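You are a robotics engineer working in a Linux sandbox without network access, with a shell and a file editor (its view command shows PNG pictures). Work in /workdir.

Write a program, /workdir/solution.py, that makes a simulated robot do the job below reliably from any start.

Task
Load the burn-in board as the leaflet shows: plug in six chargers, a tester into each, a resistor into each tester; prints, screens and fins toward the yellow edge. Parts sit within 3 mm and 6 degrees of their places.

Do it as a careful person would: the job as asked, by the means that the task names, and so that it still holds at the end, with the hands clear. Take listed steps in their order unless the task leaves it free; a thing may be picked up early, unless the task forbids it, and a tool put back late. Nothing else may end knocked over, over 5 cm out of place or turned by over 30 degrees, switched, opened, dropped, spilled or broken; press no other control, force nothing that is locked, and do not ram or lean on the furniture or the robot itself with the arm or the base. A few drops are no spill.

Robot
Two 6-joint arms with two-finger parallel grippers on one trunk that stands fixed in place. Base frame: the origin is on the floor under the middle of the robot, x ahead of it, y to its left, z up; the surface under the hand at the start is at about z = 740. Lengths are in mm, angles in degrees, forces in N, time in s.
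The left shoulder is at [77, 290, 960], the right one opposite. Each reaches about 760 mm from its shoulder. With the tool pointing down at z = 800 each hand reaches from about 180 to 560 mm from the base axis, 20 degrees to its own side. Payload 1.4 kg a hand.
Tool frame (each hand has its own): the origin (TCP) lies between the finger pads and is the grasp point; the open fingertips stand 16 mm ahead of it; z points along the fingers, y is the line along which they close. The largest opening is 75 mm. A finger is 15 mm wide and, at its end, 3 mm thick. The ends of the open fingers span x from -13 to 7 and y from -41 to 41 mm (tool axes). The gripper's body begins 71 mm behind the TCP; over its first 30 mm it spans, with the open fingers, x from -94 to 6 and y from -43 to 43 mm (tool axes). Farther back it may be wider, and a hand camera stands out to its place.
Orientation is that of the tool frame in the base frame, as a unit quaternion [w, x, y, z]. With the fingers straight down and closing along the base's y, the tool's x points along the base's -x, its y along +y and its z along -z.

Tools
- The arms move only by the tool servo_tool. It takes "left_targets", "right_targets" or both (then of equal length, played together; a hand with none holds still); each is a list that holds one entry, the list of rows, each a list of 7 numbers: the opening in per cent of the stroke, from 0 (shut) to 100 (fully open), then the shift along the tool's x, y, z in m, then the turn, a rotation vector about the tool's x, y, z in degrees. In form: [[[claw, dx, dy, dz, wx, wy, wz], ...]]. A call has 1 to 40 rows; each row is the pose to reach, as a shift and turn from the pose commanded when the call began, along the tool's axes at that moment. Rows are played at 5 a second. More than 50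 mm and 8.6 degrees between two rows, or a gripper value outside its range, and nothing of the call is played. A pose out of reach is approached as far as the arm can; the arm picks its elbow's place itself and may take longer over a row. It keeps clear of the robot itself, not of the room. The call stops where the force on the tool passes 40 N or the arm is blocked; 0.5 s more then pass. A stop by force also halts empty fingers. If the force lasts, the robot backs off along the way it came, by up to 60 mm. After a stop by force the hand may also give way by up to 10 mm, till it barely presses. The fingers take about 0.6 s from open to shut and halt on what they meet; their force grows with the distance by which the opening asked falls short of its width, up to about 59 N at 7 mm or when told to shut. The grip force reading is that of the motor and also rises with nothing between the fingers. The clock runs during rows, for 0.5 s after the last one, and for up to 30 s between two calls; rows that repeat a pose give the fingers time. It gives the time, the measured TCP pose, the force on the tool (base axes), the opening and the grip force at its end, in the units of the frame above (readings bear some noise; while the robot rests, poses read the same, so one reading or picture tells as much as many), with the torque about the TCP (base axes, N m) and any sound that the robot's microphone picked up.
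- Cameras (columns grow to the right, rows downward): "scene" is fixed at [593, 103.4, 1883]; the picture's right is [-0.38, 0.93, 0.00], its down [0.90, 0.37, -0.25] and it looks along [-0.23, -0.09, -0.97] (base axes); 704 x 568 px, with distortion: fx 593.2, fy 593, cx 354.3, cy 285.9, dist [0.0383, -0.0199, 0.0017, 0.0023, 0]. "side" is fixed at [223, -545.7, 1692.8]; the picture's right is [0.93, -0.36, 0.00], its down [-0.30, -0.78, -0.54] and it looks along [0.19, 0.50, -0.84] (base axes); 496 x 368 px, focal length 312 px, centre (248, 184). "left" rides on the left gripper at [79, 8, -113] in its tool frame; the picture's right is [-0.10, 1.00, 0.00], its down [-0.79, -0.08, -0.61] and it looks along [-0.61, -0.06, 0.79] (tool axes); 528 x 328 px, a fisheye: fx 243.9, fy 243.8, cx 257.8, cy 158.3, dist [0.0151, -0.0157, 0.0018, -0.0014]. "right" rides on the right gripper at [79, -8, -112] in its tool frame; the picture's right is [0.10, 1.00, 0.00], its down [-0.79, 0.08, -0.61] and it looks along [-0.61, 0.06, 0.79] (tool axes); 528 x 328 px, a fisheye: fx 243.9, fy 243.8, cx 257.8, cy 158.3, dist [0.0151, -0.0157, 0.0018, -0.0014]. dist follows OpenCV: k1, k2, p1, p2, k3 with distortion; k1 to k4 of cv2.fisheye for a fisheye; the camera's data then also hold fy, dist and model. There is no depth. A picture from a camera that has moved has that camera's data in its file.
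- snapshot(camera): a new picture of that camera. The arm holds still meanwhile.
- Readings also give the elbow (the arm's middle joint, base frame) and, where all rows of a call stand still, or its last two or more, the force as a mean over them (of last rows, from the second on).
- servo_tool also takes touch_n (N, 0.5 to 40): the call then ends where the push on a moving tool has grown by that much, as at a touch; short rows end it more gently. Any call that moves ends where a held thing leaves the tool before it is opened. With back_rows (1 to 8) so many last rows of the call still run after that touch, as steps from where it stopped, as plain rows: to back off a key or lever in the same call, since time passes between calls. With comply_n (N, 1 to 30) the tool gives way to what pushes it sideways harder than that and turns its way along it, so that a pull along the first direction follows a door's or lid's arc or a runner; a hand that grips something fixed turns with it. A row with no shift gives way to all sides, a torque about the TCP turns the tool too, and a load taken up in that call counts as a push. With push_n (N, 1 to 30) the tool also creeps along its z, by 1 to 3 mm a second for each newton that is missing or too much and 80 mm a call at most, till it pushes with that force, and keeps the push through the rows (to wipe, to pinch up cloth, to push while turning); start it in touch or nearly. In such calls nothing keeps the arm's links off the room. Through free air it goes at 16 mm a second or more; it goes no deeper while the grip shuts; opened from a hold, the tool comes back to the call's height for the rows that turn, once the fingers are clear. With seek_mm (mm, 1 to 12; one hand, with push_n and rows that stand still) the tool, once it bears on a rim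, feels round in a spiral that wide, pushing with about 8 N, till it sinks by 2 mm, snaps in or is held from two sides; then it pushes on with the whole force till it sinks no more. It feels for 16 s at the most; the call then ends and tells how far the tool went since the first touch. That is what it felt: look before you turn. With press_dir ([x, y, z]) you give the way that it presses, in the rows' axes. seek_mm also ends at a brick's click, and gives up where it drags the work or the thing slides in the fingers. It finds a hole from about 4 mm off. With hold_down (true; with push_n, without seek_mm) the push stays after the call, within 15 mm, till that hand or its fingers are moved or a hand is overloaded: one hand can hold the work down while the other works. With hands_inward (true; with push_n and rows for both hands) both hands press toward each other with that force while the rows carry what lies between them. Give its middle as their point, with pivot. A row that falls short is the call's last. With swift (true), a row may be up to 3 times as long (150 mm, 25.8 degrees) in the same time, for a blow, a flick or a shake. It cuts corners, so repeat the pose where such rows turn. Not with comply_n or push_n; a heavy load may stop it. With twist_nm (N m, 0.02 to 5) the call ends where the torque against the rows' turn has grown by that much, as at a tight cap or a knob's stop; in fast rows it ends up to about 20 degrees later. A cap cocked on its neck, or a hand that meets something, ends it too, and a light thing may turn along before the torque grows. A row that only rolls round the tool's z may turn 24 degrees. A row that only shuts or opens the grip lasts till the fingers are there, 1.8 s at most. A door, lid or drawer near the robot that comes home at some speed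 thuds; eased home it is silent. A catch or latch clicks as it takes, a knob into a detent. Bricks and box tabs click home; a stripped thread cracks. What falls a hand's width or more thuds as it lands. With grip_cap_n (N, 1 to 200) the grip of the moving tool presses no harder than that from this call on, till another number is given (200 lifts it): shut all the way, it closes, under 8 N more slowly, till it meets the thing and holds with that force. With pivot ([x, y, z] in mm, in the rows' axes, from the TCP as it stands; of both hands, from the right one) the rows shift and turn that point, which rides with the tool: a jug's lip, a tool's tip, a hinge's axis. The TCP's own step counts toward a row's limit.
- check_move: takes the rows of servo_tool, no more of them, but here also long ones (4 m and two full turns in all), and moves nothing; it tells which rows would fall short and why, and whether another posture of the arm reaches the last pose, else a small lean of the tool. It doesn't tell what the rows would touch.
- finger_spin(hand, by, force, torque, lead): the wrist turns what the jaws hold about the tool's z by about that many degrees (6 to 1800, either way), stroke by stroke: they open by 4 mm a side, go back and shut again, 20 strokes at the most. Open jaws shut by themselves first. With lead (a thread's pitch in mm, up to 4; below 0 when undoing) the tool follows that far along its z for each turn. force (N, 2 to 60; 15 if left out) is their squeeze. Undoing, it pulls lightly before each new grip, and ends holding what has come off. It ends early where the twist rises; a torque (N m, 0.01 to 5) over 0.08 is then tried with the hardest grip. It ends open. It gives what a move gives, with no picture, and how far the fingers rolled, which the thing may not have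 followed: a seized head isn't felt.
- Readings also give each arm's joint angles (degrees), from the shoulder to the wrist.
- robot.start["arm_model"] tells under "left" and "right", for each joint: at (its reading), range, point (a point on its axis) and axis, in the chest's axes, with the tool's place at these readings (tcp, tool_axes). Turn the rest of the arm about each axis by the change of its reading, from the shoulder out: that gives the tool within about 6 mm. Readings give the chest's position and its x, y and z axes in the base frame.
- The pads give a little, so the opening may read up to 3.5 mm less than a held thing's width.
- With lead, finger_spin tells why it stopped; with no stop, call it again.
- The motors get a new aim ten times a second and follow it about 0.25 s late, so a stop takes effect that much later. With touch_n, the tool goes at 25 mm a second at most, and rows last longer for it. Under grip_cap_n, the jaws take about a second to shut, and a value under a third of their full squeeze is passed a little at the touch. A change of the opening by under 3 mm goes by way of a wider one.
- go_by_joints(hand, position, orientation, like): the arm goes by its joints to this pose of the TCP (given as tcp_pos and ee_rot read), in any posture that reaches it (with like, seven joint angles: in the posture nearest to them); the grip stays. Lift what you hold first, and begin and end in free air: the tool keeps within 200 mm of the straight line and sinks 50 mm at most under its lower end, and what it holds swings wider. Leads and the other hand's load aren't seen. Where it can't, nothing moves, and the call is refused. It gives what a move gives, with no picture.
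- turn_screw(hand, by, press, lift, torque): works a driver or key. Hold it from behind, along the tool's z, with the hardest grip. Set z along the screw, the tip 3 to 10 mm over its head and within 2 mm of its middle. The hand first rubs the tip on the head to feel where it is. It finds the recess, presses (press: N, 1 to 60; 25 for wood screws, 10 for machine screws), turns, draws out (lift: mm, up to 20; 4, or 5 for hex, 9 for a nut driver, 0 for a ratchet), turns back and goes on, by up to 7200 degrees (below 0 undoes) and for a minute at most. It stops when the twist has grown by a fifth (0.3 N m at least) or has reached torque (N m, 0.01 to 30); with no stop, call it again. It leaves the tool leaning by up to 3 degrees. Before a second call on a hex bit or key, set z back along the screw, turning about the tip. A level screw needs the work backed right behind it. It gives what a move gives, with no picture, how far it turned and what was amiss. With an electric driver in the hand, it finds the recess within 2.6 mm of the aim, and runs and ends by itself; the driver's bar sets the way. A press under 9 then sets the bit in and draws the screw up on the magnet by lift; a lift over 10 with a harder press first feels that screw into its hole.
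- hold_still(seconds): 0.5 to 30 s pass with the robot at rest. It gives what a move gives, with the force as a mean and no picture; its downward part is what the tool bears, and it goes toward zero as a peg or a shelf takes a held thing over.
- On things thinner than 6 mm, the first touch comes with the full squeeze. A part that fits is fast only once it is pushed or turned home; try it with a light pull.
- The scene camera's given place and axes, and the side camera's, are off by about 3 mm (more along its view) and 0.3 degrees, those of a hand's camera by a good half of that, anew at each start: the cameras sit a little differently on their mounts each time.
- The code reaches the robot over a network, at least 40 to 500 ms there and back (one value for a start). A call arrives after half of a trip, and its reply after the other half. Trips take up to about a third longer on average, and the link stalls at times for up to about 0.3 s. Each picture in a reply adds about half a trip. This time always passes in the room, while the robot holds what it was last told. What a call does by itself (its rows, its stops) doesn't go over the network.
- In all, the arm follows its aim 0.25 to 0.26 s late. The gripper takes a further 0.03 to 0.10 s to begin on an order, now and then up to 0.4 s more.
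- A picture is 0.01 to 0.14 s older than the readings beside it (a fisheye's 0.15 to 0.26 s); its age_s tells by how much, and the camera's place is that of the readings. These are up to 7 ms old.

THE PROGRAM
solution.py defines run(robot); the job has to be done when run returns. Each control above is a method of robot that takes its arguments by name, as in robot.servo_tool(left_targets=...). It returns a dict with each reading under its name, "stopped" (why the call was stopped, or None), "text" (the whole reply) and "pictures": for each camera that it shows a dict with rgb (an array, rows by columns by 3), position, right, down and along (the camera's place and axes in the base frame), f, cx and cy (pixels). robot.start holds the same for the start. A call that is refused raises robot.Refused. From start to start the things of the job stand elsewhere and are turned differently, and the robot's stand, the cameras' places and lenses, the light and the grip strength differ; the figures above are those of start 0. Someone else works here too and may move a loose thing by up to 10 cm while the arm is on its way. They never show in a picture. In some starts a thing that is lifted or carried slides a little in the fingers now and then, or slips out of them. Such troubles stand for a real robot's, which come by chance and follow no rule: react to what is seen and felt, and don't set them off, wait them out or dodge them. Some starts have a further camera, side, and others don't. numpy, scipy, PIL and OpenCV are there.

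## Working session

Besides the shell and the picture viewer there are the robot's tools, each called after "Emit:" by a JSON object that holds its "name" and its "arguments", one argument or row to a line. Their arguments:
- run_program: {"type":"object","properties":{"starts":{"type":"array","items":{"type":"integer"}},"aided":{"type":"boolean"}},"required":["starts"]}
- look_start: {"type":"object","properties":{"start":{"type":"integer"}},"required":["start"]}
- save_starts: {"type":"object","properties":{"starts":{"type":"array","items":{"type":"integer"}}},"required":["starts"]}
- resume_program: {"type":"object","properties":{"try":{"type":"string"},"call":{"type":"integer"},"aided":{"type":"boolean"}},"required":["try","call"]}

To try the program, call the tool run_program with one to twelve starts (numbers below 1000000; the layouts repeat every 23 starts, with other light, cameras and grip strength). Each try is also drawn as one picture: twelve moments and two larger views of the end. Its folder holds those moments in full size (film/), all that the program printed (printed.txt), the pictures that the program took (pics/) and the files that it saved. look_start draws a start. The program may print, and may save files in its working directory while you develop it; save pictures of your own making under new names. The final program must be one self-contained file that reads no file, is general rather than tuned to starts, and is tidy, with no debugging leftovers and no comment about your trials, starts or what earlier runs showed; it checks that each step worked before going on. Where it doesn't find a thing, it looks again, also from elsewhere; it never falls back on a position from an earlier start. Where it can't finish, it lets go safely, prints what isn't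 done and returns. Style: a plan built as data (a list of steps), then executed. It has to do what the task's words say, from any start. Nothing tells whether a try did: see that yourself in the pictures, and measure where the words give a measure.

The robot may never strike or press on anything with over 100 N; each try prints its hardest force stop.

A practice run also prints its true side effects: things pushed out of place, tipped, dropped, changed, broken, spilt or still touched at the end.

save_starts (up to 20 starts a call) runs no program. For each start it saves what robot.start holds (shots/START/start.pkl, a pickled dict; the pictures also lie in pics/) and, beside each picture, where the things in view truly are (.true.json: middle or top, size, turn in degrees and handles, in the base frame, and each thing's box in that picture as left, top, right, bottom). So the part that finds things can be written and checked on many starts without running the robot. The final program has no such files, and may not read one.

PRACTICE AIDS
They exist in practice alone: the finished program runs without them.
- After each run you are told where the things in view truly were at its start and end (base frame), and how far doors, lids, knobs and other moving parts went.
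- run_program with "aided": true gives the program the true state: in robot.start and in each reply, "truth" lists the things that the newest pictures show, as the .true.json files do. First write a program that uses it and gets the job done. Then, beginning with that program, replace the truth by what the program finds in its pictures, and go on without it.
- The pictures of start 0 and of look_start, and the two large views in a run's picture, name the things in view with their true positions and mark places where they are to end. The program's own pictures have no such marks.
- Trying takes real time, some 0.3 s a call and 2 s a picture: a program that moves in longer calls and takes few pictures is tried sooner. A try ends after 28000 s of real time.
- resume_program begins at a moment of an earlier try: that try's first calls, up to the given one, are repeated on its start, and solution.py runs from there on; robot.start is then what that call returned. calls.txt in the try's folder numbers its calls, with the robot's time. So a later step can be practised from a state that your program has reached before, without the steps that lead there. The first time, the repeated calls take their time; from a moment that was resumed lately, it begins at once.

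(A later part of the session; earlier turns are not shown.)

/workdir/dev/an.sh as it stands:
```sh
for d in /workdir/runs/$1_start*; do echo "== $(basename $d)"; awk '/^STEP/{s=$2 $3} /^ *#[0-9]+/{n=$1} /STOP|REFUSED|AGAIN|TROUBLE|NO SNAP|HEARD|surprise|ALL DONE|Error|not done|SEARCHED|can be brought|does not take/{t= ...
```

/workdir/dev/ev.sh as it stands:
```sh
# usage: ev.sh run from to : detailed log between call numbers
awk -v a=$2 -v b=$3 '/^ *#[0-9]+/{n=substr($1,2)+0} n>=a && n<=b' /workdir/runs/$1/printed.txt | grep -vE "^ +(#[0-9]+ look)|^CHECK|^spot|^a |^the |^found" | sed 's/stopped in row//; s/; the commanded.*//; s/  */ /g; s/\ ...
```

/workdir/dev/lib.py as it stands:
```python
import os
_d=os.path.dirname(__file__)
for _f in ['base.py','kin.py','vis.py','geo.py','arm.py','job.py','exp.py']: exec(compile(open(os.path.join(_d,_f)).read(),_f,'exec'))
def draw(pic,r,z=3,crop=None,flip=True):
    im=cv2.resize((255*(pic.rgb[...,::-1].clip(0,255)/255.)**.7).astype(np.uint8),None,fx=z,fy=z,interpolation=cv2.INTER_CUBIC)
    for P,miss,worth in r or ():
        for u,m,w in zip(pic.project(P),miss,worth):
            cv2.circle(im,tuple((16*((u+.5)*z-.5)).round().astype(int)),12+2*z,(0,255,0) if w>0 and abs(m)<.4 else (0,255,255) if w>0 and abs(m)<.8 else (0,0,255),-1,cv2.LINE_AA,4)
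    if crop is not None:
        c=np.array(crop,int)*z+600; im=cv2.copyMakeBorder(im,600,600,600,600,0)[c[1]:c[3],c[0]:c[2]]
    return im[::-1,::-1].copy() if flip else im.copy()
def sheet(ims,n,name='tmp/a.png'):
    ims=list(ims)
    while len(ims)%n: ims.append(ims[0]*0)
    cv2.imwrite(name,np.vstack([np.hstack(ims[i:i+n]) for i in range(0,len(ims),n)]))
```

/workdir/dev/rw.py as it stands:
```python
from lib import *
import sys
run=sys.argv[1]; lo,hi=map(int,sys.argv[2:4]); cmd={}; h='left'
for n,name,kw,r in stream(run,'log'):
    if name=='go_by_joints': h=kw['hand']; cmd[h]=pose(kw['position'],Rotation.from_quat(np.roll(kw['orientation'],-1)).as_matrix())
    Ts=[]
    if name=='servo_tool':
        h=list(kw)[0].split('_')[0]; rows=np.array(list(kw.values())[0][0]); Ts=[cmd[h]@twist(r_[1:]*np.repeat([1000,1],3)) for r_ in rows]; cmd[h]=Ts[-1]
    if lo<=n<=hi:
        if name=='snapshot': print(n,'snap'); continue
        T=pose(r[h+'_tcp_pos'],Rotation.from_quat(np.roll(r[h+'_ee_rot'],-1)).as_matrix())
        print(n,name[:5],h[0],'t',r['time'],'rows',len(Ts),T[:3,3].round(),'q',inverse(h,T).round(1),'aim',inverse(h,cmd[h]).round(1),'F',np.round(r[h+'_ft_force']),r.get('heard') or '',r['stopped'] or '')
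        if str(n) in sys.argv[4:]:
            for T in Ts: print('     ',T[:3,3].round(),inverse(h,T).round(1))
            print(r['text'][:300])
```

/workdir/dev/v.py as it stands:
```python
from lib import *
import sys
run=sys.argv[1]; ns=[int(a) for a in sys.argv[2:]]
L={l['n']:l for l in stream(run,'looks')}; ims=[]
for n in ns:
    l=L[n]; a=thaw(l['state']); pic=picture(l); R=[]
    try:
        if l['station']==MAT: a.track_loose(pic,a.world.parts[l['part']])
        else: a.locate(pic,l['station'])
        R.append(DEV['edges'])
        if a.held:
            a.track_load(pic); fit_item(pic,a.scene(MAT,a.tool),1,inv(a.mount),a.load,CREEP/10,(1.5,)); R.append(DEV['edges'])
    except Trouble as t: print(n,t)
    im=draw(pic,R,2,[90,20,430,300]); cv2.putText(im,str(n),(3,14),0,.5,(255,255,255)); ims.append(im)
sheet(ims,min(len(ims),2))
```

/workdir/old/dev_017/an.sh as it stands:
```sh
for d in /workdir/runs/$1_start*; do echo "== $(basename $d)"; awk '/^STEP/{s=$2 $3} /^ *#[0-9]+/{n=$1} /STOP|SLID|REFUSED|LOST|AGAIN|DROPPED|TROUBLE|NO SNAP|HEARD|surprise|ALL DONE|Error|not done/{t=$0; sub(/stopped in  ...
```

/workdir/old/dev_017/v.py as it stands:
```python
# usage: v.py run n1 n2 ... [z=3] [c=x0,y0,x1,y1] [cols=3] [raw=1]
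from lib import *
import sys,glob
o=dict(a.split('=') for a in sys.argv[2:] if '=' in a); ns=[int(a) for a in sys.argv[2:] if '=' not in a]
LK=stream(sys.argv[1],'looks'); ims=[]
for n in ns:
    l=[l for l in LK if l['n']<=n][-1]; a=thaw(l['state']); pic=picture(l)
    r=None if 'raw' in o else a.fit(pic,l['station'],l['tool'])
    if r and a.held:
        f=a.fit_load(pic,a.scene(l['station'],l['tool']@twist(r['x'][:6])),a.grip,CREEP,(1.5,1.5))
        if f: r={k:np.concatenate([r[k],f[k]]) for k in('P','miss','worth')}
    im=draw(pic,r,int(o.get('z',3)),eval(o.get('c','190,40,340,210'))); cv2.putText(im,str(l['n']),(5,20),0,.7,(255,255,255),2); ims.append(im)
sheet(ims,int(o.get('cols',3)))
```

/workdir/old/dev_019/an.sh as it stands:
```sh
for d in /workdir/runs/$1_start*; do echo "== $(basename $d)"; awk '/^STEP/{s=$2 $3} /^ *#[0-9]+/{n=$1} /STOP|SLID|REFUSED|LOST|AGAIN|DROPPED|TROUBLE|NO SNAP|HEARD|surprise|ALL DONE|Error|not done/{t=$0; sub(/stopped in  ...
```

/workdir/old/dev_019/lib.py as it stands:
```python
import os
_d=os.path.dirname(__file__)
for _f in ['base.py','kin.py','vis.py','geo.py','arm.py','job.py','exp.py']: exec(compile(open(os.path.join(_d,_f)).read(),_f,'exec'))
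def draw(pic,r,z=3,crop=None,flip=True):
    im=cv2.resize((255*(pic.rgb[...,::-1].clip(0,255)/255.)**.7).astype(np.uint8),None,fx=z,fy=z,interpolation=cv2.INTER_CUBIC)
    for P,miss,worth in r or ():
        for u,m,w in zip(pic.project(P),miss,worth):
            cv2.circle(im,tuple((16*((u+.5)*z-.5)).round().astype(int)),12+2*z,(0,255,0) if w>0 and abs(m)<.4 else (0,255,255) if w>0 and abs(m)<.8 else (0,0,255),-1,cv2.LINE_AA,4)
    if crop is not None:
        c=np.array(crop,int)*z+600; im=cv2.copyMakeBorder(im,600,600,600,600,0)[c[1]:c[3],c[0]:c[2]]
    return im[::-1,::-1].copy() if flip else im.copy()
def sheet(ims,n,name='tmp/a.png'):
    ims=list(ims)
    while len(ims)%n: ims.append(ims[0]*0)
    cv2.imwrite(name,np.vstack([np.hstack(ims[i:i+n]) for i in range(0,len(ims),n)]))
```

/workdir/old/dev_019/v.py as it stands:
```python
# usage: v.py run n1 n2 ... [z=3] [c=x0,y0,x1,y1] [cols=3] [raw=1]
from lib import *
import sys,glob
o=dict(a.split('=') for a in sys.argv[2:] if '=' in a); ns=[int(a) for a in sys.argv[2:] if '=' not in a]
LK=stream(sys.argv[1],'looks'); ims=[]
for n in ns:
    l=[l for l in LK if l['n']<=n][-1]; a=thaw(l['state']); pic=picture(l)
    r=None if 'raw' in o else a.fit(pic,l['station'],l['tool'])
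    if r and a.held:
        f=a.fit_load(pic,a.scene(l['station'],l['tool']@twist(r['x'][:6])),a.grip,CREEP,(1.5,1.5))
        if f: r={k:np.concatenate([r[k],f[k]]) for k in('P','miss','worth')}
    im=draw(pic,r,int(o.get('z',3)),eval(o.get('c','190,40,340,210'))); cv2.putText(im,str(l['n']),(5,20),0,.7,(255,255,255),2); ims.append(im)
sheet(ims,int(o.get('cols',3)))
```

Emit:
{"name": "run_program", "arguments": {
  "starts": [214,215,216,217,218,219,220,221,222,223,224,227]
}}

```text
start 214: the program ran to its end; ended at 1230 s after 899 calls; force stops 0; side effects: none; picture: runs/034_start214/film.png
truly, at the start (base frame, mm): new charger middle [565.0, 410.0, 780.0], turned -96.0 degrees; usb tester middle [484.0, 134.0, 771.0], turned -84.0 degrees; load resistor middle [377.0, -256.0, 771.0], turned -58.0 degrees; new charger middle [557.0, 343.0, 780.0], turned -96.0 degrees; usb tester middle [489.0, 84.0, 771.0], turned -84.0 degrees; load resistor middle [407.0, -303.0, 771.0], turned -58.0 degrees; new charger middle [550.0, 275.0, 780.0], turned -96.0 degrees; usb tester middle [495.0, 35.0, 771.0], turned -84.0 degrees; load resistor middle [436.0, -349.0, 771.0], turned -58.0 degrees; new charger middle [626.0, 403.0, 780.0], turned -96.0 degrees; usb tester middle [500.0, -15.0, 771.0], turned -84.0 degrees; load resistor middle [426.0, -225.0, 771.0], turned -58.0 degrees; new charger middle [619.0, 336.0, 780.0], turned -96.0 degrees; usb tester middle [505.0, -65.0, 771.0], turned -84.0 degrees; load resistor middle [456.0, -272.0, 771.0], turned -58.0 degrees; new charger middle [611.0, 268.0, 780.0], turned -96.0 degrees
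truly, at the end (base frame, mm): new charger middle [590.0, -205.0, 793.0], turned -90.0 degrees; usb tester middle [590.0, 145.0, 846.0], turned -91.0 degrees; load resistor middle [590.0, 145.0, 890.0], turned -90.0 degrees; new charger middle [590.0, -135.0, 793.0], turned -90.0 degrees; usb tester middle [590.0, 75.0, 845.0], turned -90.0 degrees; load resistor middle [590.0, 75.0, 890.0], turned -91.0 degrees; new charger middle [590.0, -65.0, 793.0], turned -90.0 degrees; usb tester middle [590.0, 5.0, 846.0], turned -91.0 degrees; load resistor middle [591.0, 5.0, 890.0], turned -90.0 degrees; new charger middle [590.0, 5.0, 793.0], turned -90.0 degrees; usb tester middle [590.0, -65.0, 845.0], turned -90.0 degrees; load resistor middle [590.0, -65.0, 889.0], turned -89.0 degrees; new charger middle [590.0, 75.0, 793.0], turned -90.0 degrees; usb tester middle [590.0, -135.0, 846.0], turned -89.0 degrees; load resistor middle [592.0, -205.0, 890.0], turned -90.0 degrees; new charger middle [590.0, 145.0, 793.0], turned -90.0 degrees

start 215: the program ran to its end; ended at 2300 s after 1501 calls; force stops 0; side effects: burn load4 is still touched; picture: runs/034_start215/film.png
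truly, at the start (base frame, mm): new charger middle [594.0, 452.0, 780.0], turned -113.0 degrees; usb tester middle [476.0, 168.0, 771.0], turned -85.0 degrees; load resistor middle [426.0, -321.0, 771.0], turned -86.0 degrees; new charger middle [568.0, 390.0, 780.0], turned -113.0 degrees; usb tester middle [481.0, 118.0, 771.0], turned -85.0 degrees; load resistor middle [430.0, -376.0, 771.0], turned -86.0 degrees; new charger middle [541.0, 327.0, 780.0], turned -113.0 degrees; usb tester middle [485.0, 68.0, 771.0], turned -85.0 degrees; load resistor middle [434.0, -430.0, 771.0], turned -86.0 degrees; new charger middle [651.0, 428.0, 780.0], turned -113.0 degrees; usb tester middle [489.0, 19.0, 771.0], turned -85.0 degrees; load resistor middle [484.0, -317.0, 771.0], turned -86.0 degrees; new charger middle [625.0, 366.0, 780.0], turned -113.0 degrees; usb tester middle [493.0, -31.0, 771.0], turned -85.0 degrees; load resistor middle [487.0, -371.0, 771.0], turned -86.0 degrees; new charger middle [598.0, 303.0, 780.0], turned -113.0 degrees
truly, at the end (base frame, mm): new charger middle [590.0, -205.0, 793.0], turned -90.0 degrees; usb tester middle [591.0, 145.0, 846.0], turned -90.0 degrees; load resistor middle [586.0, 75.0, 890.0], turned -89.0 degrees; new charger middle [590.0, -135.0, 793.0], turned -90.0 degrees; usb tester middle [589.0, 75.0, 846.0], turned -90.0 degrees; load resistor middle [596.0, 5.0, 890.0], turned -90.0 degrees; new charger middle [590.0, -65.0, 793.0], turned -90.0 degrees; usb tester middle [592.0, 5.0, 846.0], turned -90.0 degrees; load resistor middle [592.0, 145.0, 890.0], turned -90.0 degrees; new charger middle [590.0, 145.0, 793.0], turned -90.0 degrees; usb tester middle [703.0, -66.0, 749.0], turned -92.0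 degrees; load resistor middle [657.0, -63.0, 747.0], turned -97.0 degrees; new charger middle [590.0, 5.0, 793.0], turned -90.0 degrees; usb tester middle [589.0, -136.0, 846.0], turned -89.0 degrees; load resistor middle [418.0, -320.0, 784.0], turned -84.0 degrees; new charger middle [590.0, 75.0, 793.0], turned -90.0 degrees

start 216: the program ran to its end; ended at 1582 s after 961 calls; force stops 0; side effects: none; picture: runs/034_start216/film.png
truly, at the start (base frame, mm): new charger middle [445.0, 388.0, 780.0], turned -117.0 degrees; usb tester middle [495.0, 59.0, 771.0], turned -88.0 degrees; load resistor middle [416.0, -283.0, 771.0], turned -83.0 degrees; new charger middle [414.0, 328.0, 780.0], turned -117.0 degrees; usb tester middle [497.0, 9.0, 771.0], turned -88.0 degrees; load resistor middle [423.0, -337.0, 771.0], turned -83.0 degrees; new charger middle [383.0, 268.0, 780.0], turned -117.0 degrees; usb tester middle [498.0, -41.0, 771.0], turned -88.0 degrees; load resistor middle [430.0, -392.0, 771.0], turned -83.0 degrees; new charger middle [500.0, 360.0, 780.0], turned -117.0 degrees; usb tester middle [500.0, -91.0, 771.0], turned -88.0 degrees; load resistor middle [474.0, -276.0, 771.0], turned -83.0 degrees; new charger middle [469.0, 300.0, 780.0], turned -117.0 degrees; usb tester middle [501.0, -141.0, 771.0], turned -88.0 degrees; load resistor middle [481.0, -330.0, 771.0], turned -83.0 degrees; new charger middle [438.0, 239.0, 780.0], turned -117.0 degrees
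truly, at the end (base frame, mm): new charger middle [590.0, -205.0, 793.0], turned -90.0 degrees; usb tester middle [590.0, 145.0, 845.0], turned -91.0 degrees; load resistor middle [590.0, 4.0, 890.0], turned -89.0 degrees; new charger middle [590.0, -135.0, 793.0], turned -90.0 degrees; usb tester middle [590.0, 75.0, 846.0], turned -91.0 degrees; load resistor middle [591.0, 75.0, 890.0], turned -91.0 degrees; new charger middle [590.0, -65.0, 793.0], turned -90.0 degrees; usb tester middle [590.0, 5.0, 846.0], turned -89.0 degrees; load resistor middle [590.0, 145.0, 889.0], turned -90.0 degrees; new charger middle [590.0, 145.0, 793.0], turned -90.0 degrees; usb tester middle [591.0, -65.0, 846.0], turned -90.0 degrees; load resistor middle [591.0, -135.0, 889.0], turned -88.0 degrees; new charger middle [590.0, 75.0, 793.0], turned -90.0 degrees; usb tester middle [590.0, -135.0, 846.0], turned -90.0 degrees; load resistor middle [591.0, -205.0, 889.0], turned -90.0 degrees; new charger middle [590.0, 5.0, 793.0], turned -90.0 degrees

start 217: the program ran to its end; ended at 1536 s after 1129 calls; force stops 0; side effects: none; picture: runs/034_start217/film.png
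truly, at the start (base frame, mm): new charger middle [582.0, 452.0, 780.0], turned -113.0 degrees; usb tester middle [462.0, 124.0, 771.0], turned -90.0 degrees; load resistor middle [518.0, -327.0, 771.0], turned -82.0 degrees; new charger middle [555.0, 389.0, 780.0], turned -113.0 degrees; usb tester middle [461.0, 74.0, 771.0], turned -90.0 degrees; load resistor middle [526.0, -382.0, 771.0], turned -82.0 degrees; new charger middle [528.0, 327.0, 780.0], turned -113.0 degrees; usb tester middle [461.0, 24.0, 771.0], turned -90.0 degrees; load resistor middle [534.0, -436.0, 771.0], turned -82.0 degrees; new charger middle [639.0, 428.0, 780.0], turned -113.0 degrees; usb tester middle [461.0, -26.0, 771.0], turned -90.0 degrees; load resistor middle [576.0, -319.0, 771.0], turned -82.0 degrees; new charger middle [612.0, 365.0, 780.0], turned -113.0 degrees; usb tester middle [461.0, -76.0, 771.0], turned -90.0 degrees; load resistor middle [583.0, -373.0, 771.0], turned -82.0 degrees; new charger middle [585.0, 302.0, 780.0], turned -113.0 degrees
truly, at the end (base frame, mm): new charger middle [590.0, -205.0, 793.0], turned -90.0 degrees; usb tester middle [590.0, 145.0, 846.0], turned -90.0 degrees; load resistor middle [590.0, 5.0, 890.0], turned -90.0 degrees; new charger middle [590.0, -135.0, 793.0], turned -90.0 degrees; usb tester middle [591.0, 75.0, 846.0], turned -90.0 degrees; load resistor middle [595.0, 75.0, 890.0], turned -91.0 degrees; new charger middle [590.0, -65.0, 793.0], turned -90.0 degrees; usb tester middle [590.0, 5.0, 845.0], turned -90.0 degrees; load resistor middle [591.0, 145.0, 890.0], turned -90.0 degrees; new charger middle [590.0, 75.0, 793.0], turned -90.0 degrees; usb tester middle [589.0, -65.0, 846.0], turned -90.0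 degrees; load resistor middle [588.0, -65.0, 890.0], turned -90.0 degrees; new charger middle [590.0, 5.0, 793.0], turned -90.0 degrees; usb tester middle [590.0, -135.0, 846.0], turned -90.0 degrees; load resistor middle [590.0, -135.0, 890.0], turned -90.0 degrees; new charger middle [590.0, 145.0, 793.0], turned -90.0 degrees

start 218: the program ran to its end; ended at 2019 s after 1180 calls; force stops 1, the hardest at 40 N; side effects: none; picture: runs/034_start218/film.png
truly, at the start (base frame, mm): new charger middle [430.0, 390.0, 780.0], turned -107.0 degrees; usb tester middle [460.0, 128.0, 771.0], turned -87.0 degrees; load resistor middle [450.0, -236.0, 771.0], turned -55.0 degrees; new charger middle [410.0, 325.0, 780.0], turned -107.0 degrees; usb tester middle [463.0, 78.0, 771.0], turned -87.0 degrees; load resistor middle [482.0, -281.0, 771.0], turned -55.0 degrees; new charger middle [389.0, 260.0, 780.0], turned -107.0 degrees; usb tester middle [466.0, 28.0, 771.0], turned -87.0 degrees; load resistor middle [514.0, -326.0, 771.0], turned -55.0 degrees; new charger middle [489.0, 371.0, 780.0], turned -107.0 degrees; usb tester middle [469.0, -22.0, 771.0], turned -87.0 degrees; load resistor middle [498.0, -202.0, 771.0], turned -55.0 degrees; new charger middle [469.0, 307.0, 780.0], turned -107.0 degrees; usb tester middle [472.0, -71.0, 771.0], turned -87.0 degrees; load resistor middle [529.0, -247.0, 771.0], turned -55.0 degrees; new charger middle [449.0, 242.0, 780.0], turned -107.0 degrees
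truly, at the end (base frame, mm): new charger middle [590.0, -155.0, 793.0], turned -90.0 degrees; usb tester middle [591.0, 195.0, 846.0], turned -91.0 degrees; load resistor middle [588.0, 125.0, 890.0], turned -91.0 degrees; new charger middle [590.0, -85.0, 793.0], turned -90.0 degrees; usb tester middle [589.0, 125.0, 846.0], turned -90.0 degrees; load resistor middle [596.0, 55.0, 890.0], turned -90.0 degrees; new charger middle [590.0, -15.0, 793.0], turned -90.0 degrees; usb tester middle [592.0, 55.0, 846.0], turned -90.0 degrees; load resistor middle [592.0, 195.0, 890.0], turned -91.0 degrees; new charger middle [590.0, 125.0, 793.0], turned -90.0 degrees; usb tester middle [591.0, -16.0, 846.0], turned -90.0 degrees; load resistor middle [591.0, -17.0, 890.0], turned -89.0 degrees; new charger middle [590.0, 195.0, 793.0], turned -90.0 degrees; usb tester middle [591.0, -85.0, 846.0], turned -90.0 degrees; load resistor middle [670.0, -154.0, 759.0], turned -84.0 degrees; new charger middle [590.0, 55.0, 793.0], turned -90.0 degrees

start 219: the program ran to its end; ended at 1142 s after 852 calls; force stops 2, the hardest at 40 N; side effects: none; picture: runs/034_start219/film.png
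truly, at the start (base frame, mm): new charger middle [605.0, 412.0, 780.0], turned -87.0 degrees; usb tester middle [502.0, 170.0, 771.0], turned -100.0 degrees; load resistor middle [473.0, -286.0, 771.0], turned -115.0 degrees; new charger middle [608.0, 344.0, 780.0], turned -87.0 degrees; usb tester middle [493.0, 121.0, 771.0], turned -100.0 degrees; load resistor middle [450.0, -336.0, 771.0], turned -115.0 degrees; new charger middle [611.0, 276.0, 780.0], turned -87.0 degrees; usb tester middle [485.0, 71.0, 771.0], turned -100.0 degrees; load resistor middle [427.0, -386.0, 771.0], turned -115.0 degrees; new charger middle [667.0, 415.0, 780.0], turned -87.0 degrees; usb tester middle [477.0, 22.0, 771.0], turned -100.0 degrees; load resistor middle [526.0, -310.0, 771.0], turned -115.0 degrees; new charger middle [670.0, 347.0, 780.0], turned -87.0 degrees; usb tester middle [468.0, -27.0, 771.0], turned -100.0 degrees; load resistor middle [503.0, -360.0, 771.0], turned -115.0 degrees; new charger middle [673.0, 279.0, 780.0], turned -87.0 degrees
truly, at the end (base frame, mm): new charger middle [590.0, -205.0, 793.0], turned -90.0 degrees; usb tester middle [591.0, 145.0, 846.0], turned -90.0 degrees; load resistor middle [591.0, 5.0, 890.0], turned -89.0 degrees; new charger middle [590.0, -135.0, 793.0], turned -90.0 degrees; usb tester middle [590.0, 75.0, 846.0], turned -90.0 degrees; load resistor middle [591.0, 75.0, 889.0], turned -90.0 degrees; new charger middle [590.0, -65.0, 793.0], turned -90.0 degrees; usb tester middle [590.0, 5.0, 845.0], turned -89.0 degrees; load resistor middle [592.0, 145.0, 890.0], turned -90.0 degrees; new charger middle [590.0, 145.0, 793.0], turned -90.0 degrees; usb tester middle [590.0, -65.0, 845.0], turned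 -90.0 degrees; load resistor middle [592.0, -135.0, 890.0], turned -89.0 degrees; new charger middle [590.0, 5.0, 793.0], turned -90.0 degrees; usb tester middle [591.0, -135.0, 846.0], turned -89.0 degrees; load resistor middle [590.0, -65.0, 889.0], turned -90.0 degrees; new charger middle [590.0, 75.0, 793.0], turned -90.0 degrees

start 220: the program ran to its end; ended at 1556 s after 849 calls; force stops 0; side effects: none; picture: runs/034_start220/film.png
truly, at the start (base frame, mm): new charger middle [498.0, 398.0, 780.0], turned -84.0 degrees; usb tester middle [502.0, 107.0, 771.0], turned -91.0 degrees; load resistor middle [576.0, -343.0, 771.0], turned -114.0 degrees; new charger middle [505.0, 330.0, 780.0], turned -84.0 degrees; usb tester middle [501.0, 57.0, 771.0], turned -91.0 degrees; load resistor middle [554.0, -393.0, 771.0], turned -114.0 degrees; new charger middle [512.0, 262.0, 780.0], turned -84.0 degrees; usb tester middle [501.0, 7.0, 771.0], turned -91.0 degrees; load resistor middle [532.0, -443.0, 771.0], turned -114.0 degrees; new charger middle [560.0, 404.0, 780.0], turned -84.0 degrees; usb tester middle [500.0, -43.0, 771.0], turned -91.0 degrees; load resistor middle [629.0, -366.0, 771.0], turned -114.0 degrees; new charger middle [567.0, 336.0, 780.0], turned -84.0 degrees; usb tester middle [500.0, -93.0, 771.0], turned -91.0 degrees; load resistor middle [607.0, -416.0, 771.0], turned -114.0 degrees; new charger middle [574.0, 269.0, 780.0], turned -84.0 degrees
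truly, at the end (base frame, mm): new charger middle [590.0, -205.0, 793.0], turned -90.0 degrees; usb tester middle [590.0, 145.0, 846.0], turned -90.0 degrees; load resistor middle [591.0, 5.0, 890.0], turned -90.0 degrees; new charger middle [590.0, -135.0, 793.0], turned -90.0 degrees; usb tester middle [590.0, 75.0, 845.0], turned -90.0 degrees; load resistor middle [590.0, 75.0, 889.0], turned -89.0 degrees; new charger middle [590.0, -65.0, 793.0], turned -90.0 degrees; usb tester middle [591.0, 5.0, 846.0], turned -90.0 degrees; load resistor middle [591.0, 145.0, 890.0], turned -90.0 degrees; new charger middle [590.0, 75.0, 793.0], turned -90.0 degrees; usb tester middle [590.0, -65.0, 846.0], turned -90.0 degrees; load resistor middle [591.0, -66.0, 890.0], turned -90.0 degrees; new charger middle [590.0, 145.0, 793.0], turned -90.0 degrees; usb tester middle [590.0, -135.0, 846.0], turned -90.0 degrees; load resistor middle [591.0, -135.0, 890.0], turned -90.0 degrees; new charger middle [590.0, 5.0, 793.0], turned -90.0 degrees

start 221: the program ran to its end; ended at 1392 s after 892 calls; force stops 0; side effects: none; picture: runs/034_start221/film.png
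truly, at the start (base frame, mm): new charger middle [528.0, 440.0, 780.0], turned -76.0 degrees; usb tester middle [488.0, 82.0, 771.0], turned -94.0 degrees; load resistor middle [538.0, -342.0, 771.0], turned -114.0 degrees; new charger middle [544.0, 374.0, 780.0], turned -76.0 degrees; usb tester middle [485.0, 32.0, 771.0], turned -94.0 degrees; load resistor middle [516.0, -392.0, 771.0], turned -114.0 degrees; new charger middle [561.0, 308.0, 780.0], turned -76.0 degrees; usb tester middle [481.0, -18.0, 771.0], turned -94.0 degrees; load resistor middle [493.0, -442.0, 771.0], turned -114.0 degrees; new charger middle [588.0, 455.0, 780.0], turned -76.0 degrees; usb tester middle [477.0, -67.0, 771.0], turned -94.0 degrees; load resistor middle [591.0, -366.0, 771.0], turned -114.0 degrees; new charger middle [605.0, 389.0, 780.0], turned -76.0 degrees; usb tester middle [473.0, -117.0, 771.0], turned -94.0 degrees; load resistor middle [569.0, -416.0, 771.0], turned -114.0 degrees; new charger middle [621.0, 323.0, 780.0], turned -76.0 degrees
truly, at the end (base frame, mm): new charger middle [590.0, -205.0, 793.0], turned -90.0 degrees; usb tester middle [590.0, 145.0, 846.0], turned -90.0 degrees; load resistor middle [589.0, 5.0, 890.0], turned -89.0 degrees; new charger middle [590.0, -135.0, 793.0], turned -90.0 degrees; usb tester middle [590.0, 75.0, 846.0], turned -89.0 degrees; load resistor middle [591.0, 74.0, 891.0], turned -89.0 degrees; new charger middle [590.0, -65.0, 793.0], turned -90.0 degrees; usb tester middle [589.0, 5.0, 846.0], turned -89.0 degrees; load resistor middle [591.0, 145.0, 890.0], turned -90.0 degrees; new charger middle [590.0, 75.0, 793.0], turned -90.0 degrees; usb tester middle [590.0, -65.0, 845.0], turned -90.0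 degrees; load resistor middle [592.0, -135.0, 890.0], turned -89.0 degrees; new charger middle [590.0, 5.0, 793.0], turned -90.0 degrees; usb tester middle [591.0, -135.0, 846.0], turned -89.0 degrees; load resistor middle [590.0, -204.0, 890.0], turned -89.0 degrees; new charger middle [590.0, 145.0, 793.0], turned -90.0 degrees

start 222: the program ran to its end; ended at 1234 s after 897 calls; force stops 0; side effects: none; picture: runs/034_start222/film.png
truly, at the start (base frame, mm): new charger middle [453.0, 372.0, 780.0], turned -87.0 degrees; usb tester middle [470.0, 148.0, 771.0], turned -83.0 degrees; load resistor middle [443.0, -299.0, 771.0], turned -85.0 degrees; new charger middle [456.0, 304.0, 780.0], turned -87.0 degrees; usb tester middle [476.0, 99.0, 771.0], turned -83.0 degrees; load resistor middle [447.0, -354.0, 771.0], turned -85.0 degrees; new charger middle [460.0, 236.0, 780.0], turned -87.0 degrees; usb tester middle [481.0, 49.0, 771.0], turned -83.0 degrees; load resistor middle [452.0, -409.0, 771.0], turned -85.0 degrees; new charger middle [514.0, 375.0, 780.0], turned -87.0 degrees; usb tester middle [487.0, -1.0, 771.0], turned -83.0 degrees; load resistor middle [501.0, -295.0, 771.0], turned -85.0 degrees; new charger middle [518.0, 307.0, 780.0], turned -87.0 degrees; usb tester middle [493.0, -50.0, 771.0], turned -83.0 degrees; load resistor middle [505.0, -349.0, 771.0], turned -85.0 degrees; new charger middle [521.0, 239.0, 780.0], turned -87.0 degrees
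truly, at the end (base frame, mm): new charger middle [590.0, -205.0, 793.0], turned -90.0 degrees; usb tester middle [590.0, 145.0, 846.0], turned -90.0 degrees; load resistor middle [591.0, 76.0, 890.0], turned -90.0 degrees; new charger middle [590.0, -135.0, 793.0], turned -90.0 degrees; usb tester middle [590.0, 75.0, 846.0], turned -90.0 degrees; load resistor middle [590.0, 5.0, 889.0], turned -89.0 degrees; new charger middle [590.0, -65.0, 793.0], turned -90.0 degrees; usb tester middle [590.0, 5.0, 846.0], turned -90.0 degrees; load resistor middle [588.0, 147.0, 891.0], turned -90.0 degrees; new charger middle [590.0, 5.0, 793.0], turned -90.0 degrees; usb tester middle [590.0, -65.0, 846.0], turned -89.0 degrees; load resistor middle [590.0, -65.0, 890.0], turned -89.0 degrees; new charger middle [590.0, 75.0, 793.0], turned -90.0 degrees; usb tester middle [590.0, -135.0, 846.0], turned -90.0 degrees; load resistor middle [590.0, -136.0, 890.0], turned -90.0 degrees; new charger middle [590.0, 145.0, 793.0], turned -90.0 degrees

start 223: the program ran to its end; ended at 1425 s after 948 calls; force stops 0; side effects: none; picture: runs/034_start223/film.png
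truly, at the start (base frame, mm): new charger middle [398.0, 365.0, 780.0], turned -62.0 degrees; usb tester middle [504.0, 124.0, 771.0], turned -92.0 degrees; load resistor middle [368.0, -335.0, 771.0], turned -69.0 degrees; new charger middle [430.0, 305.0, 780.0], turned -62.0 degrees; usb tester middle [502.0, 74.0, 771.0], turned -92.0 degrees; load resistor middle [388.0, -387.0, 771.0], turned -69.0 degrees; new charger middle [462.0, 245.0, 780.0], turned -62.0 degrees; usb tester middle [500.0, 24.0, 771.0], turned -92.0 degrees; load resistor middle [408.0, -438.0, 771.0], turned -69.0 degrees; new charger middle [453.0, 394.0, 780.0], turned -62.0 degrees; usb tester middle [498.0, -26.0, 771.0], turned -92.0 degrees; load resistor middle [422.0, -314.0, 771.0], turned -69.0 degrees; new charger middle [485.0, 334.0, 780.0], turned -62.0 degrees; usb tester middle [496.0, -76.0, 771.0], turned -92.0 degrees; load resistor middle [442.0, -366.0, 771.0], turned -69.0 degrees; new charger middle [517.0, 274.0, 780.0], turned -62.0 degrees
truly, at the end (base frame, mm): new charger middle [590.0, -205.0, 793.0], turned -90.0 degrees; usb tester middle [590.0, 145.0, 845.0], turned -90.0 degrees; load resistor middle [590.0, 5.0, 890.0], turned -91.0 degrees; new charger middle [590.0, -135.0, 793.0], turned -90.0 degrees; usb tester middle [590.0, 75.0, 846.0], turned -89.0 degrees; load resistor middle [591.0, 75.0, 890.0], turned -89.0 degrees; new charger middle [590.0, -65.0, 793.0], turned -90.0 degrees; usb tester middle [590.0, 5.0, 846.0], turned -91.0 degrees; load resistor middle [590.0, 145.0, 890.0], turned -89.0 degrees; new charger middle [590.0, 75.0, 793.0], turned -90.0 degrees; usb tester middle [590.0, -65.0, 846.0], turned -89.0 degrees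; load resistor middle [590.0, -65.0, 889.0], turned -89.0 degrees; new charger middle [590.0, 5.0, 793.0], turned -90.0 degrees; usb tester middle [590.0, -135.0, 845.0], turned -89.0 degrees; load resistor middle [590.0, -135.0, 889.0], turned -89.0 degrees; new charger middle [590.0, 145.0, 793.0], turned -90.0 degrees

start 224: the program ran to its end; ended at 1420 s after 873 calls; force stops 2, the hardest at 40 N; side effects: none; picture: runs/034_start224/film.png
truly, at the start (base frame, mm): new charger middle [493.0, 374.0, 780.0], turned -81.0 degrees; usb tester middle [500.0, 67.0, 771.0], turned -97.0 degrees; load resistor middle [464.0, -326.0, 771.0], turned -127.0 degrees; new charger middle [503.0, 307.0, 780.0], turned -81.0 degrees; usb tester middle [494.0, 17.0, 771.0], turned -97.0 degrees; load resistor middle [431.0, -370.0, 771.0], turned -127.0 degrees; new charger middle [514.0, 240.0, 780.0], turned -81.0 degrees; usb tester middle [488.0, -32.0, 771.0], turned -97.0 degrees; load resistor middle [398.0, -414.0, 771.0], turned -127.0 degrees; new charger middle [554.0, 384.0, 780.0], turned -81.0 degrees; usb tester middle [482.0, -82.0, 771.0], turned -97.0 degrees; load resistor middle [510.0, -360.0, 771.0], turned -127.0 degrees; new charger middle [565.0, 316.0, 780.0], turned -81.0 degrees; usb tester middle [476.0, -132.0, 771.0], turned -97.0 degrees; load resistor middle [478.0, -404.0, 771.0], turned -127.0 degrees; new charger middle [575.0, 249.0, 780.0], turned -81.0 degrees
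truly, at the end (base frame, mm): new charger middle [590.0, -205.0, 793.0], turned -90.0 degrees; usb tester middle [590.0, 145.0, 845.0], turned -90.0 degrees; load resistor middle [589.0, 5.0, 890.0], turned -89.0 degrees; new charger middle [590.0, -135.0, 793.0], turned -90.0 degrees; usb tester middle [590.0, 75.0, 845.0], turned -90.0 degrees; load resistor middle [591.0, 75.0, 890.0], turned -89.0 degrees; new charger middle [590.0, -65.0, 793.0], turned -90.0 degrees; usb tester middle [590.0, 5.0, 846.0], turned -89.0 degrees; load resistor middle [590.0, 145.0, 889.0], turned -90.0 degrees; new charger middle [590.0, 75.0, 793.0], turned -90.0 degrees; usb tester middle [590.0, -65.0, 846.0], turned -89.0 degrees; load resistor middle [591.0, -65.0, 889.0], turned -88.0 degrees; new charger middle [590.0, 5.0, 793.0], turned -90.0 degrees; usb tester middle [591.0, -135.0, 846.0], turned -90.0 degrees; load resistor middle [591.0, -134.0, 890.0], turned -90.0 degrees; new charger middle [590.0, 145.0, 793.0], turned -90.0 degrees

start 227: the program ran to its end; ended at 1475 s after 894 calls; force stops 0; side effects: none; picture: runs/034_start227/film.png
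truly, at the start (base frame, mm): new charger middle [440.0, 383.0, 780.0], turned -54.0 degrees; usb tester middle [554.0, 140.0, 771.0], turned -111.0 degrees; load resistor middle [508.0, -238.0, 771.0], turned -88.0 degrees; new charger middle [480.0, 328.0, 780.0], turned -54.0 degrees; usb tester middle [536.0, 94.0, 771.0], turned -111.0 degrees; load resistor middle [510.0, -293.0, 771.0], turned -88.0 degrees; new charger middle [521.0, 273.0, 780.0], turned -54.0 degrees; usb tester middle [519.0, 47.0, 771.0], turned -111.0 degrees; load resistor middle [511.0, -348.0, 771.0], turned -88.0 degrees; new charger middle [490.0, 419.0, 780.0], turned -54.0 degrees; usb tester middle [501.0, 0.0, 771.0], turned -111.0 degrees; load resistor middle [566.0, -236.0, 771.0], turned -88.0 degrees; new charger middle [530.0, 365.0, 780.0], turned -54.0 degrees; usb tester middle [484.0, -47.0, 771.0], turned -111.0 degrees; load resistor middle [568.0, -291.0, 771.0], turned -88.0 degrees; new charger middle [571.0, 310.0, 780.0], turned -54.0 degrees
truly, at the end (base frame, mm): new charger middle [640.0, -155.0, 793.0], turned -90.0 degrees; usb tester middle [640.0, 195.0, 845.0], turned -90.0 degrees; load resistor middle [640.0, 195.0, 889.0], turned -90.0 degrees; new charger middle [640.0, -85.0, 793.0], turned -90.0 degrees; usb tester middle [640.0, 125.0, 846.0], turned -91.0 degrees; load resistor middle [641.0, 125.0, 889.0], turned -91.0 degrees; new charger middle [640.0, -15.0, 793.0], turned -90.0 degrees; usb tester middle [640.0, 55.0, 846.0], turned -90.0 degrees; load resistor middle [641.0, 56.0, 890.0], turned -90.0 degrees; new charger middle [640.0, 55.0, 793.0], turned -90.0 degrees; usb tester middle [640.0, -15.0, 846.0], turned -89.0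 degrees; load resistor middle [641.0, -16.0, 890.0], turned -88.0 degrees; new charger middle [640.0, 195.0, 793.0], turned -90.0 degrees; usb tester middle [640.0, -85.0, 845.0], turned -90.0 degrees; load resistor middle [640.0, -85.0, 889.0], turned -89.0 degrees; new charger middle [640.0, 125.0, 793.0], turned -90.0 degrees
```

```bash
cd /workdir; sh dev/an.sh 034 260; for i in runs/034*; do echo -n "$(grep -ac 'slid?' $i/printed.txt) "; done
```

```text
== 034_start214

  charger3 #227 STOP 10 (left hand): the arm was blocked | 
  resistor5 #898 ALL DONE | 

== 034_start215

  charger4 #149 STOP 9 (right hand): the arm was blocked | #151 STOP 8 (right hand): the arm was blocked | 
  charger3 #196 STOP 8 (left hand): the arm was blocked | #198 STOP 9 (left hand): the arm was blocked | 
  charger2 #228 TROUBLE the charger has slid too far in the fingers left [582. 14. 848 | 
  resistor3 #874 TROUBLE the resistor has not stayed where it was put right [591. -63.  | #883 SEARCHED resistor [644. -72.] 0/0.00 0/0.00 0/0.00 | #889 SEARCHED resistor [604. -24.] 277/0.01 255/0.06 275/0.00 | #895 SEARCHED resistor [587. -59.] 0/0.21 0/0.00

== 034_start216

  charger4 #146 AGAIN | 
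  charger2 #344 STOP 11 (left hand): the arm was blocked | 
  resistor5 #960 ALL DONE | 

== 034_start217

  resistor1 #693 AGAIN | 
  resistor2 #800 AGAIN | #822 AGAIN | #845 AGAIN | #869 AGAIN | #900 AGAIN | 
  resistor3 #963 AGAIN | #995 AGAIN | 
  resistor5 #1093 AGAIN | #1128 ALL DONE | 

== 034_start218

  charger0 #297 STOP 7 (left hand): the force on the tool passed its limit at 40 N (th | 
  resistor0 #561 AGAIN | 
  resistor5 #900 AGAIN | #933 AGAIN | #952 AGAIN | #982 AGAIN | #999 AGAIN | #1027 AGAIN | #1057 TROUBLE the resistor has not stayed where it was put right [ 598. -162 | #1064 SEARCHED resistor [ 628. -224.] 10/0.00 0/0.05 -0/0.00 | #1069 SEARCHED resistor [ 6

== 034_start219

  charger4 #160 STOP 7 (right hand): the force on the tool passed its limit at 40 N (t | 
  charger3 #203 STOP 10 (left hand): the arm was blocked | 
  charger0 #302 STOP 7 (left hand): the force on the tool passed its limit at 40 N (th | 
  resistor4 #756 TROUBLE the resistor has slid too far in the fingers right [ 536. -141 | 
  resistor5 #851 ALL DONE | 

== 034_start220

  charger3 #207 STOP 9 (left hand): the arm was blocked | 
  resistor5 #848 ALL DONE | 

== 034_start221

  resistor5 #877 AGAIN | #891 ALL DONE | 

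== 034_start222

  charger3 #184 STOP 8 (left hand): the arm was blocked | 
  charger2 #216 STOP 8 (left hand): the arm was blocked | 
  resistor5 #896 ALL DONE | 

== 034_start223

  charger3 #208 STOP 9 (left hand): the arm was blocked | 
  resistor5 #947 ALL DONE | 

== 034_start224

  charger5 #36 STOP 7 (left hand): the held thing left the tool | #38 TROUBLE the charger has slipped out left [486. 372. 845.] | #49 SEARCHED charger [500. 376.] 1772/1.00 U tilt 0 yaw -171 at [487.3 371 | #114 STOP 7 (right hand): the force on the tool passe
  charger4 #192 STOP 6 (right hand): the force on the tool passed its limit at 40 N (t | 
  resistor5 #872 ALL DONE | 

== 034_start227

  charger3 #201 STOP 10 (left hand): the arm was blocked | 
  resistor1 #629 AGAIN | #643 AGAIN | 
  resistor5 #893 ALL DONE | 

18 28 40 116 44 22 20 14 20 8 40 48 
```

```bash
cd /workdir && sh dev/ev.sh 034_start215 560 876 | awk '/^STEP resistor/{p=1} p' | sed 's/ w [0-9.]* / /' | cut -c1-90 | grep -v 'above\|down' | awk '/^ load/{printf " [L%s]", $2; next} {printf "\n%s", $0}' | head -120
```

```text
STEP resistor 0
route 0.61 right z [0.67 0 -0.74] y [0 1 0] resistors 2 -> testers 2 
#608 shut [-0.1 -0.1 2 0.2 -0.5 -0.3]  [L0.82] [L0.86] [L0.88] [L0.86]
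#623 hover [-0.2 0.2 5.2 0 -0.2 -0 ]  [L0.95]
#625 landed [-0.6 -0.9 -9.6 -0.7 0.6 -0.3] 
#626 press 8 [-0.3 -0.9 -11.1 -0.6 0.6 -0.3]  [L0.93]
#628 seated [-0.4 -0.9 -0.1 -0.6 0.6 -0.2] 
play [-0.07 -0.6 0.02 0.03 -0.85 -0.95] 14.2 
route 0.03 left z [0.59 0 -0.81] y [0 1 0] testers 2 -> board 0 
#646 shut [0.3 -0 1.8 -0.6 -0.7 0.6]  [L0.87] [L0.90] [L0.90]
#659 hover [-0.3 -0.3 8.1 -0.2 -0.2 -0 ]  [L0.86]
#661 landed [0.7 0.1 -3.4 0.4 2.9 -0.1] 
#662 press 14 [1.5 0.5 -6.1 0.5 3 -0.1] 
#663 press 21 [3.3 -0.3 -10.9 0.4 3 -0 ] snap [L0.74]
#665 seated [1.6 0.2 -0.2 0.3 0.5 0.3] 
play [1.52 0.5 -0.04 0.01 1.3 -0.13] 134.1 snapped
STEP resistor 1
route 0.61 right z [0.67 0 -0.74] y [0 1 0] resistors 0 -> testers 2 
#683 shut [-0.8 -0.2 1.8 -0.2 -0.7 -0.2]  [L0.90] [L0.86] [L0.89] [L0.88]
#696 hover [-0.8 -0 5.9 -0 0.1 -0.2]  [L0.88]
#699 hover [-1 0.5 6 0.1 0.3 -0.1]  [L0.87]
#703 hover [0.2 -0.2 6.4 -0 -0.2 -0.3]  [L0.92]
#705 landed [-0.6 -1 -9.6 -0.9 0.6 -0.3] 
#706 press 8 [0.3 -1 -10.9 -0.8 0.6 -0.3]  [L0.93]
#708 seated [-0.4 -0.9 -0.1 -0.8 0.7 -0.4] 
play [-0.09 -0.65 0.01 0.05 -0.74 -0.21] 14.2 
route 0.11 left z [0.67 0 -0.74] y [0 1 0] testers 2 -> board 1 
#725 shut [0.5 -0 -0.8 0.5 -0.7 -0.4]  [L0.79] [L0.79] [L0.80]
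#741 hover [0.4 -0.7 4.3 -0.1 0.3 -0.3]  [L0.79]
#749 hover [-0.4 -0.9 3.7 0 0.3 -0.4]  [L0.81]
#751 hover [0.1 0.6 4 0.5 0.3 0 ]  [L0.86]
#753 landed [-0.5 0.3 -3.2 0.8 0.6 -0 ] 
#754 press 14 [-0.7 0.6 -9.7 1 1 0 ] snap
slid? 0.69 0.71 [0.2 -0.12 -0.28 0.88 0.49 0.65]
slid? 0.69 0.69 [0.24 -0.1 -0.33 0.59 0.39 0.48] [L0.69]
#756 seated [-0.3 0.1 0.7 0.8 1.4 -0.1] 
play [0.02 0.07 -0.03 0.89 0.22 -0.5 ] 134.1 snapped
STEP resistor 2
route 0.38 right z [0.81 0 -0.59] y [0 1 0] resistors 1 -> board 2 
#774 shut [0.1 -0 5 -0.2 -0.9 0.1]  [L0.79] [L0.76] [L0.75]
#784 hover [-0.8 -0.1 4.8 0.1 -0.4 -0.3]  [L0.75]
#793 hover [-1.4 0.2 3.9 0.1 -0.5 0 ]  [L0.75]
#797 hover [-0.7 0.2 4.3 0.2 -1 0 ]  [L0.78]
#805 hover [-1.5 -0 3.4 0.2 -1 0.2]  [L0.76]
#812 hover [-0.7 0.2 4.1 0.6 -1.5 0.1]  [L0.75]
#814 landed [-1.6 0.4 -1.9 0.4 -2.8 0.7] 
#815 press 14 [-0.2 -0.5 -7.8 0.2 -2.7 0.5] 
#816 press 21 [-0.2 -0.2 -11.7 0 -2.7 0.4] snap
slid? 0.63 0.63 [0.34 -0.11 -0.63 0.06 1.17 0.11]
slid? 0.63 0.65 [0.38 -0.15 -0.7 0.01 1.26 0.18] [L0.63]
#818 seated [0.9 0 0.1 -0.6 0.6 0 ] 
play [-0.8 0.2 -0.04 0.35 -1.93 0.7 ] 134.1 snapped
STEP resistor 3
route 0.16 right z [0.71 0 -0.71] y [0 1 0] resistors 3 -> board 3 
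#834 shut [0.3 0.1 2.2 -0.3 -0.2 -0.9]  [L0.83] [L0.81] [L0.81]
#844 hover [-1 0 3.4 -0.5 0.1 0.1]  [L0.78]
#846 hover [-0.6 -0.4 3.8 -0.6 -0.3 0 ]  [L0.78]
#855 hover [-1.7 -0.3 2.8 -0.6 0.2 0.1]  [L0.80]
#861 hover [-0.4 -0.3 1.7 -0.5 -0.2 -0.1]  [L0.84]
#863 landed [-0.7 -0.2 -2.6 -0.5 -0.3 0.2] 
#864 press 14 [0.7 -0.4 -10.3 -0.4 -0.3 0.2] snap [L0.79]
#866 seated [-0.6 -0.5 1 -0.5 -0.1 -0.2] 
#874 TROUBLE the resistor has not stayed where it was put right [591 -63 940]
```

```bash
cd /workdir && PYTHONPATH=$PYTHONPATH:dev python3 dev/rw.py 034_start215 862 875 | cut -c1-170;  PYTHONPATH=$PYTHONPATH:dev python3 dev/v.py 034_start215 861 863 866 874
```

```text
862 servo r t 1232.9 rows 8 [598. -72. 900.] q [ 26.6  49.  -30.5  34.  -18.6  22.6] aim [ 26.3  52.3 -28.9  35.9 -18.1  22.6] F [-2. -1.  7.]  
863 snap
864 servo r t 1236.8 rows 12 [599. -72. 895.] q [ 26.5  49.  -29.4  32.5 -18.3  22.5] aim [ 26.3  48.8 -30.1  34.2 -18.4  22.6] F [-0.  0. -0.] snap 
865 servo r t 1237.7 rows 1 [599. -72. 895.] q [ 26.5  49.1 -29.5  32.6 -18.5  22.6] aim [ 26.2  49.  -29.4  32.5 -18.3  22.5] F [4. 3. 2.]  
866 snap
867 servo r t 1239.7 rows 3 [598. -71. 895.] q [ 26.5  48.9 -29.1  32.3 -18.1  22.6] aim [ 26.3  48.9 -29.4  32.7 -17.2  22.7] F [1. 1. 0.]  
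868 servo r t 1241.0 rows 3 [598. -71. 895.] q [ 26.5  48.8 -29.   32.2 -18.   22.6] aim [ 26.3  48.9 -29.1  32.3 -17.   22.6] F [6. 4. 2.]  
869 servo r t 1242.5 rows 4 [598. -72. 895.] q [ 26.5  48.9 -29.1  32.3 -18.1  22.6] aim [ 26.3  48.8 -29.   32.2 -18.   22.6] F [4. 2. 1.]  
870 servo r t 1244.3 rows 6 [598. -73. 926.] q [ 26.4  49.4 -37.6  41.3 -18.1  22.6] aim [ 26.1  49.5 -38.9  42.7 -17.9  22.5] F [-8. -4. -4.]  
871 servo r t 1245.5 rows 2 [597. -73. 927.] q [ 26.4  49.4 -37.7  41.6 -18.   22.6] aim [ 26.1  48.3 -38.9  42.7 -17.9  22.5] F [-5. -4. -4.]  
872 servo r t 1246.5 rows 2 [597. -73. 930.] q [ 26.5  49.3 -38.1  42.  -18.1  22.6] aim [ 26.1  47.2 -38.9  42.7 -17.9  22.5] F [-1. -0. -4.]  
873 servo r t 1247.7 rows 2 [597. -73. 933.] q [ 26.4  48.9 -38.1  42.  -17.9  22.5] aim [ 26.1  46.3 -38.9  42.7 -17.9  22.5] F [-0. -1. -6.]  
874 snap
875 servo r t 1251.7 rows 7 [595. -74. 976.] q [ 26.4  51.6 -53.2  54.9 -18.1  22.6] aim [ 26.2  53.9 -55.7  56.6 -18.2  22.7] F [-15.  -8.  -6.]  
```

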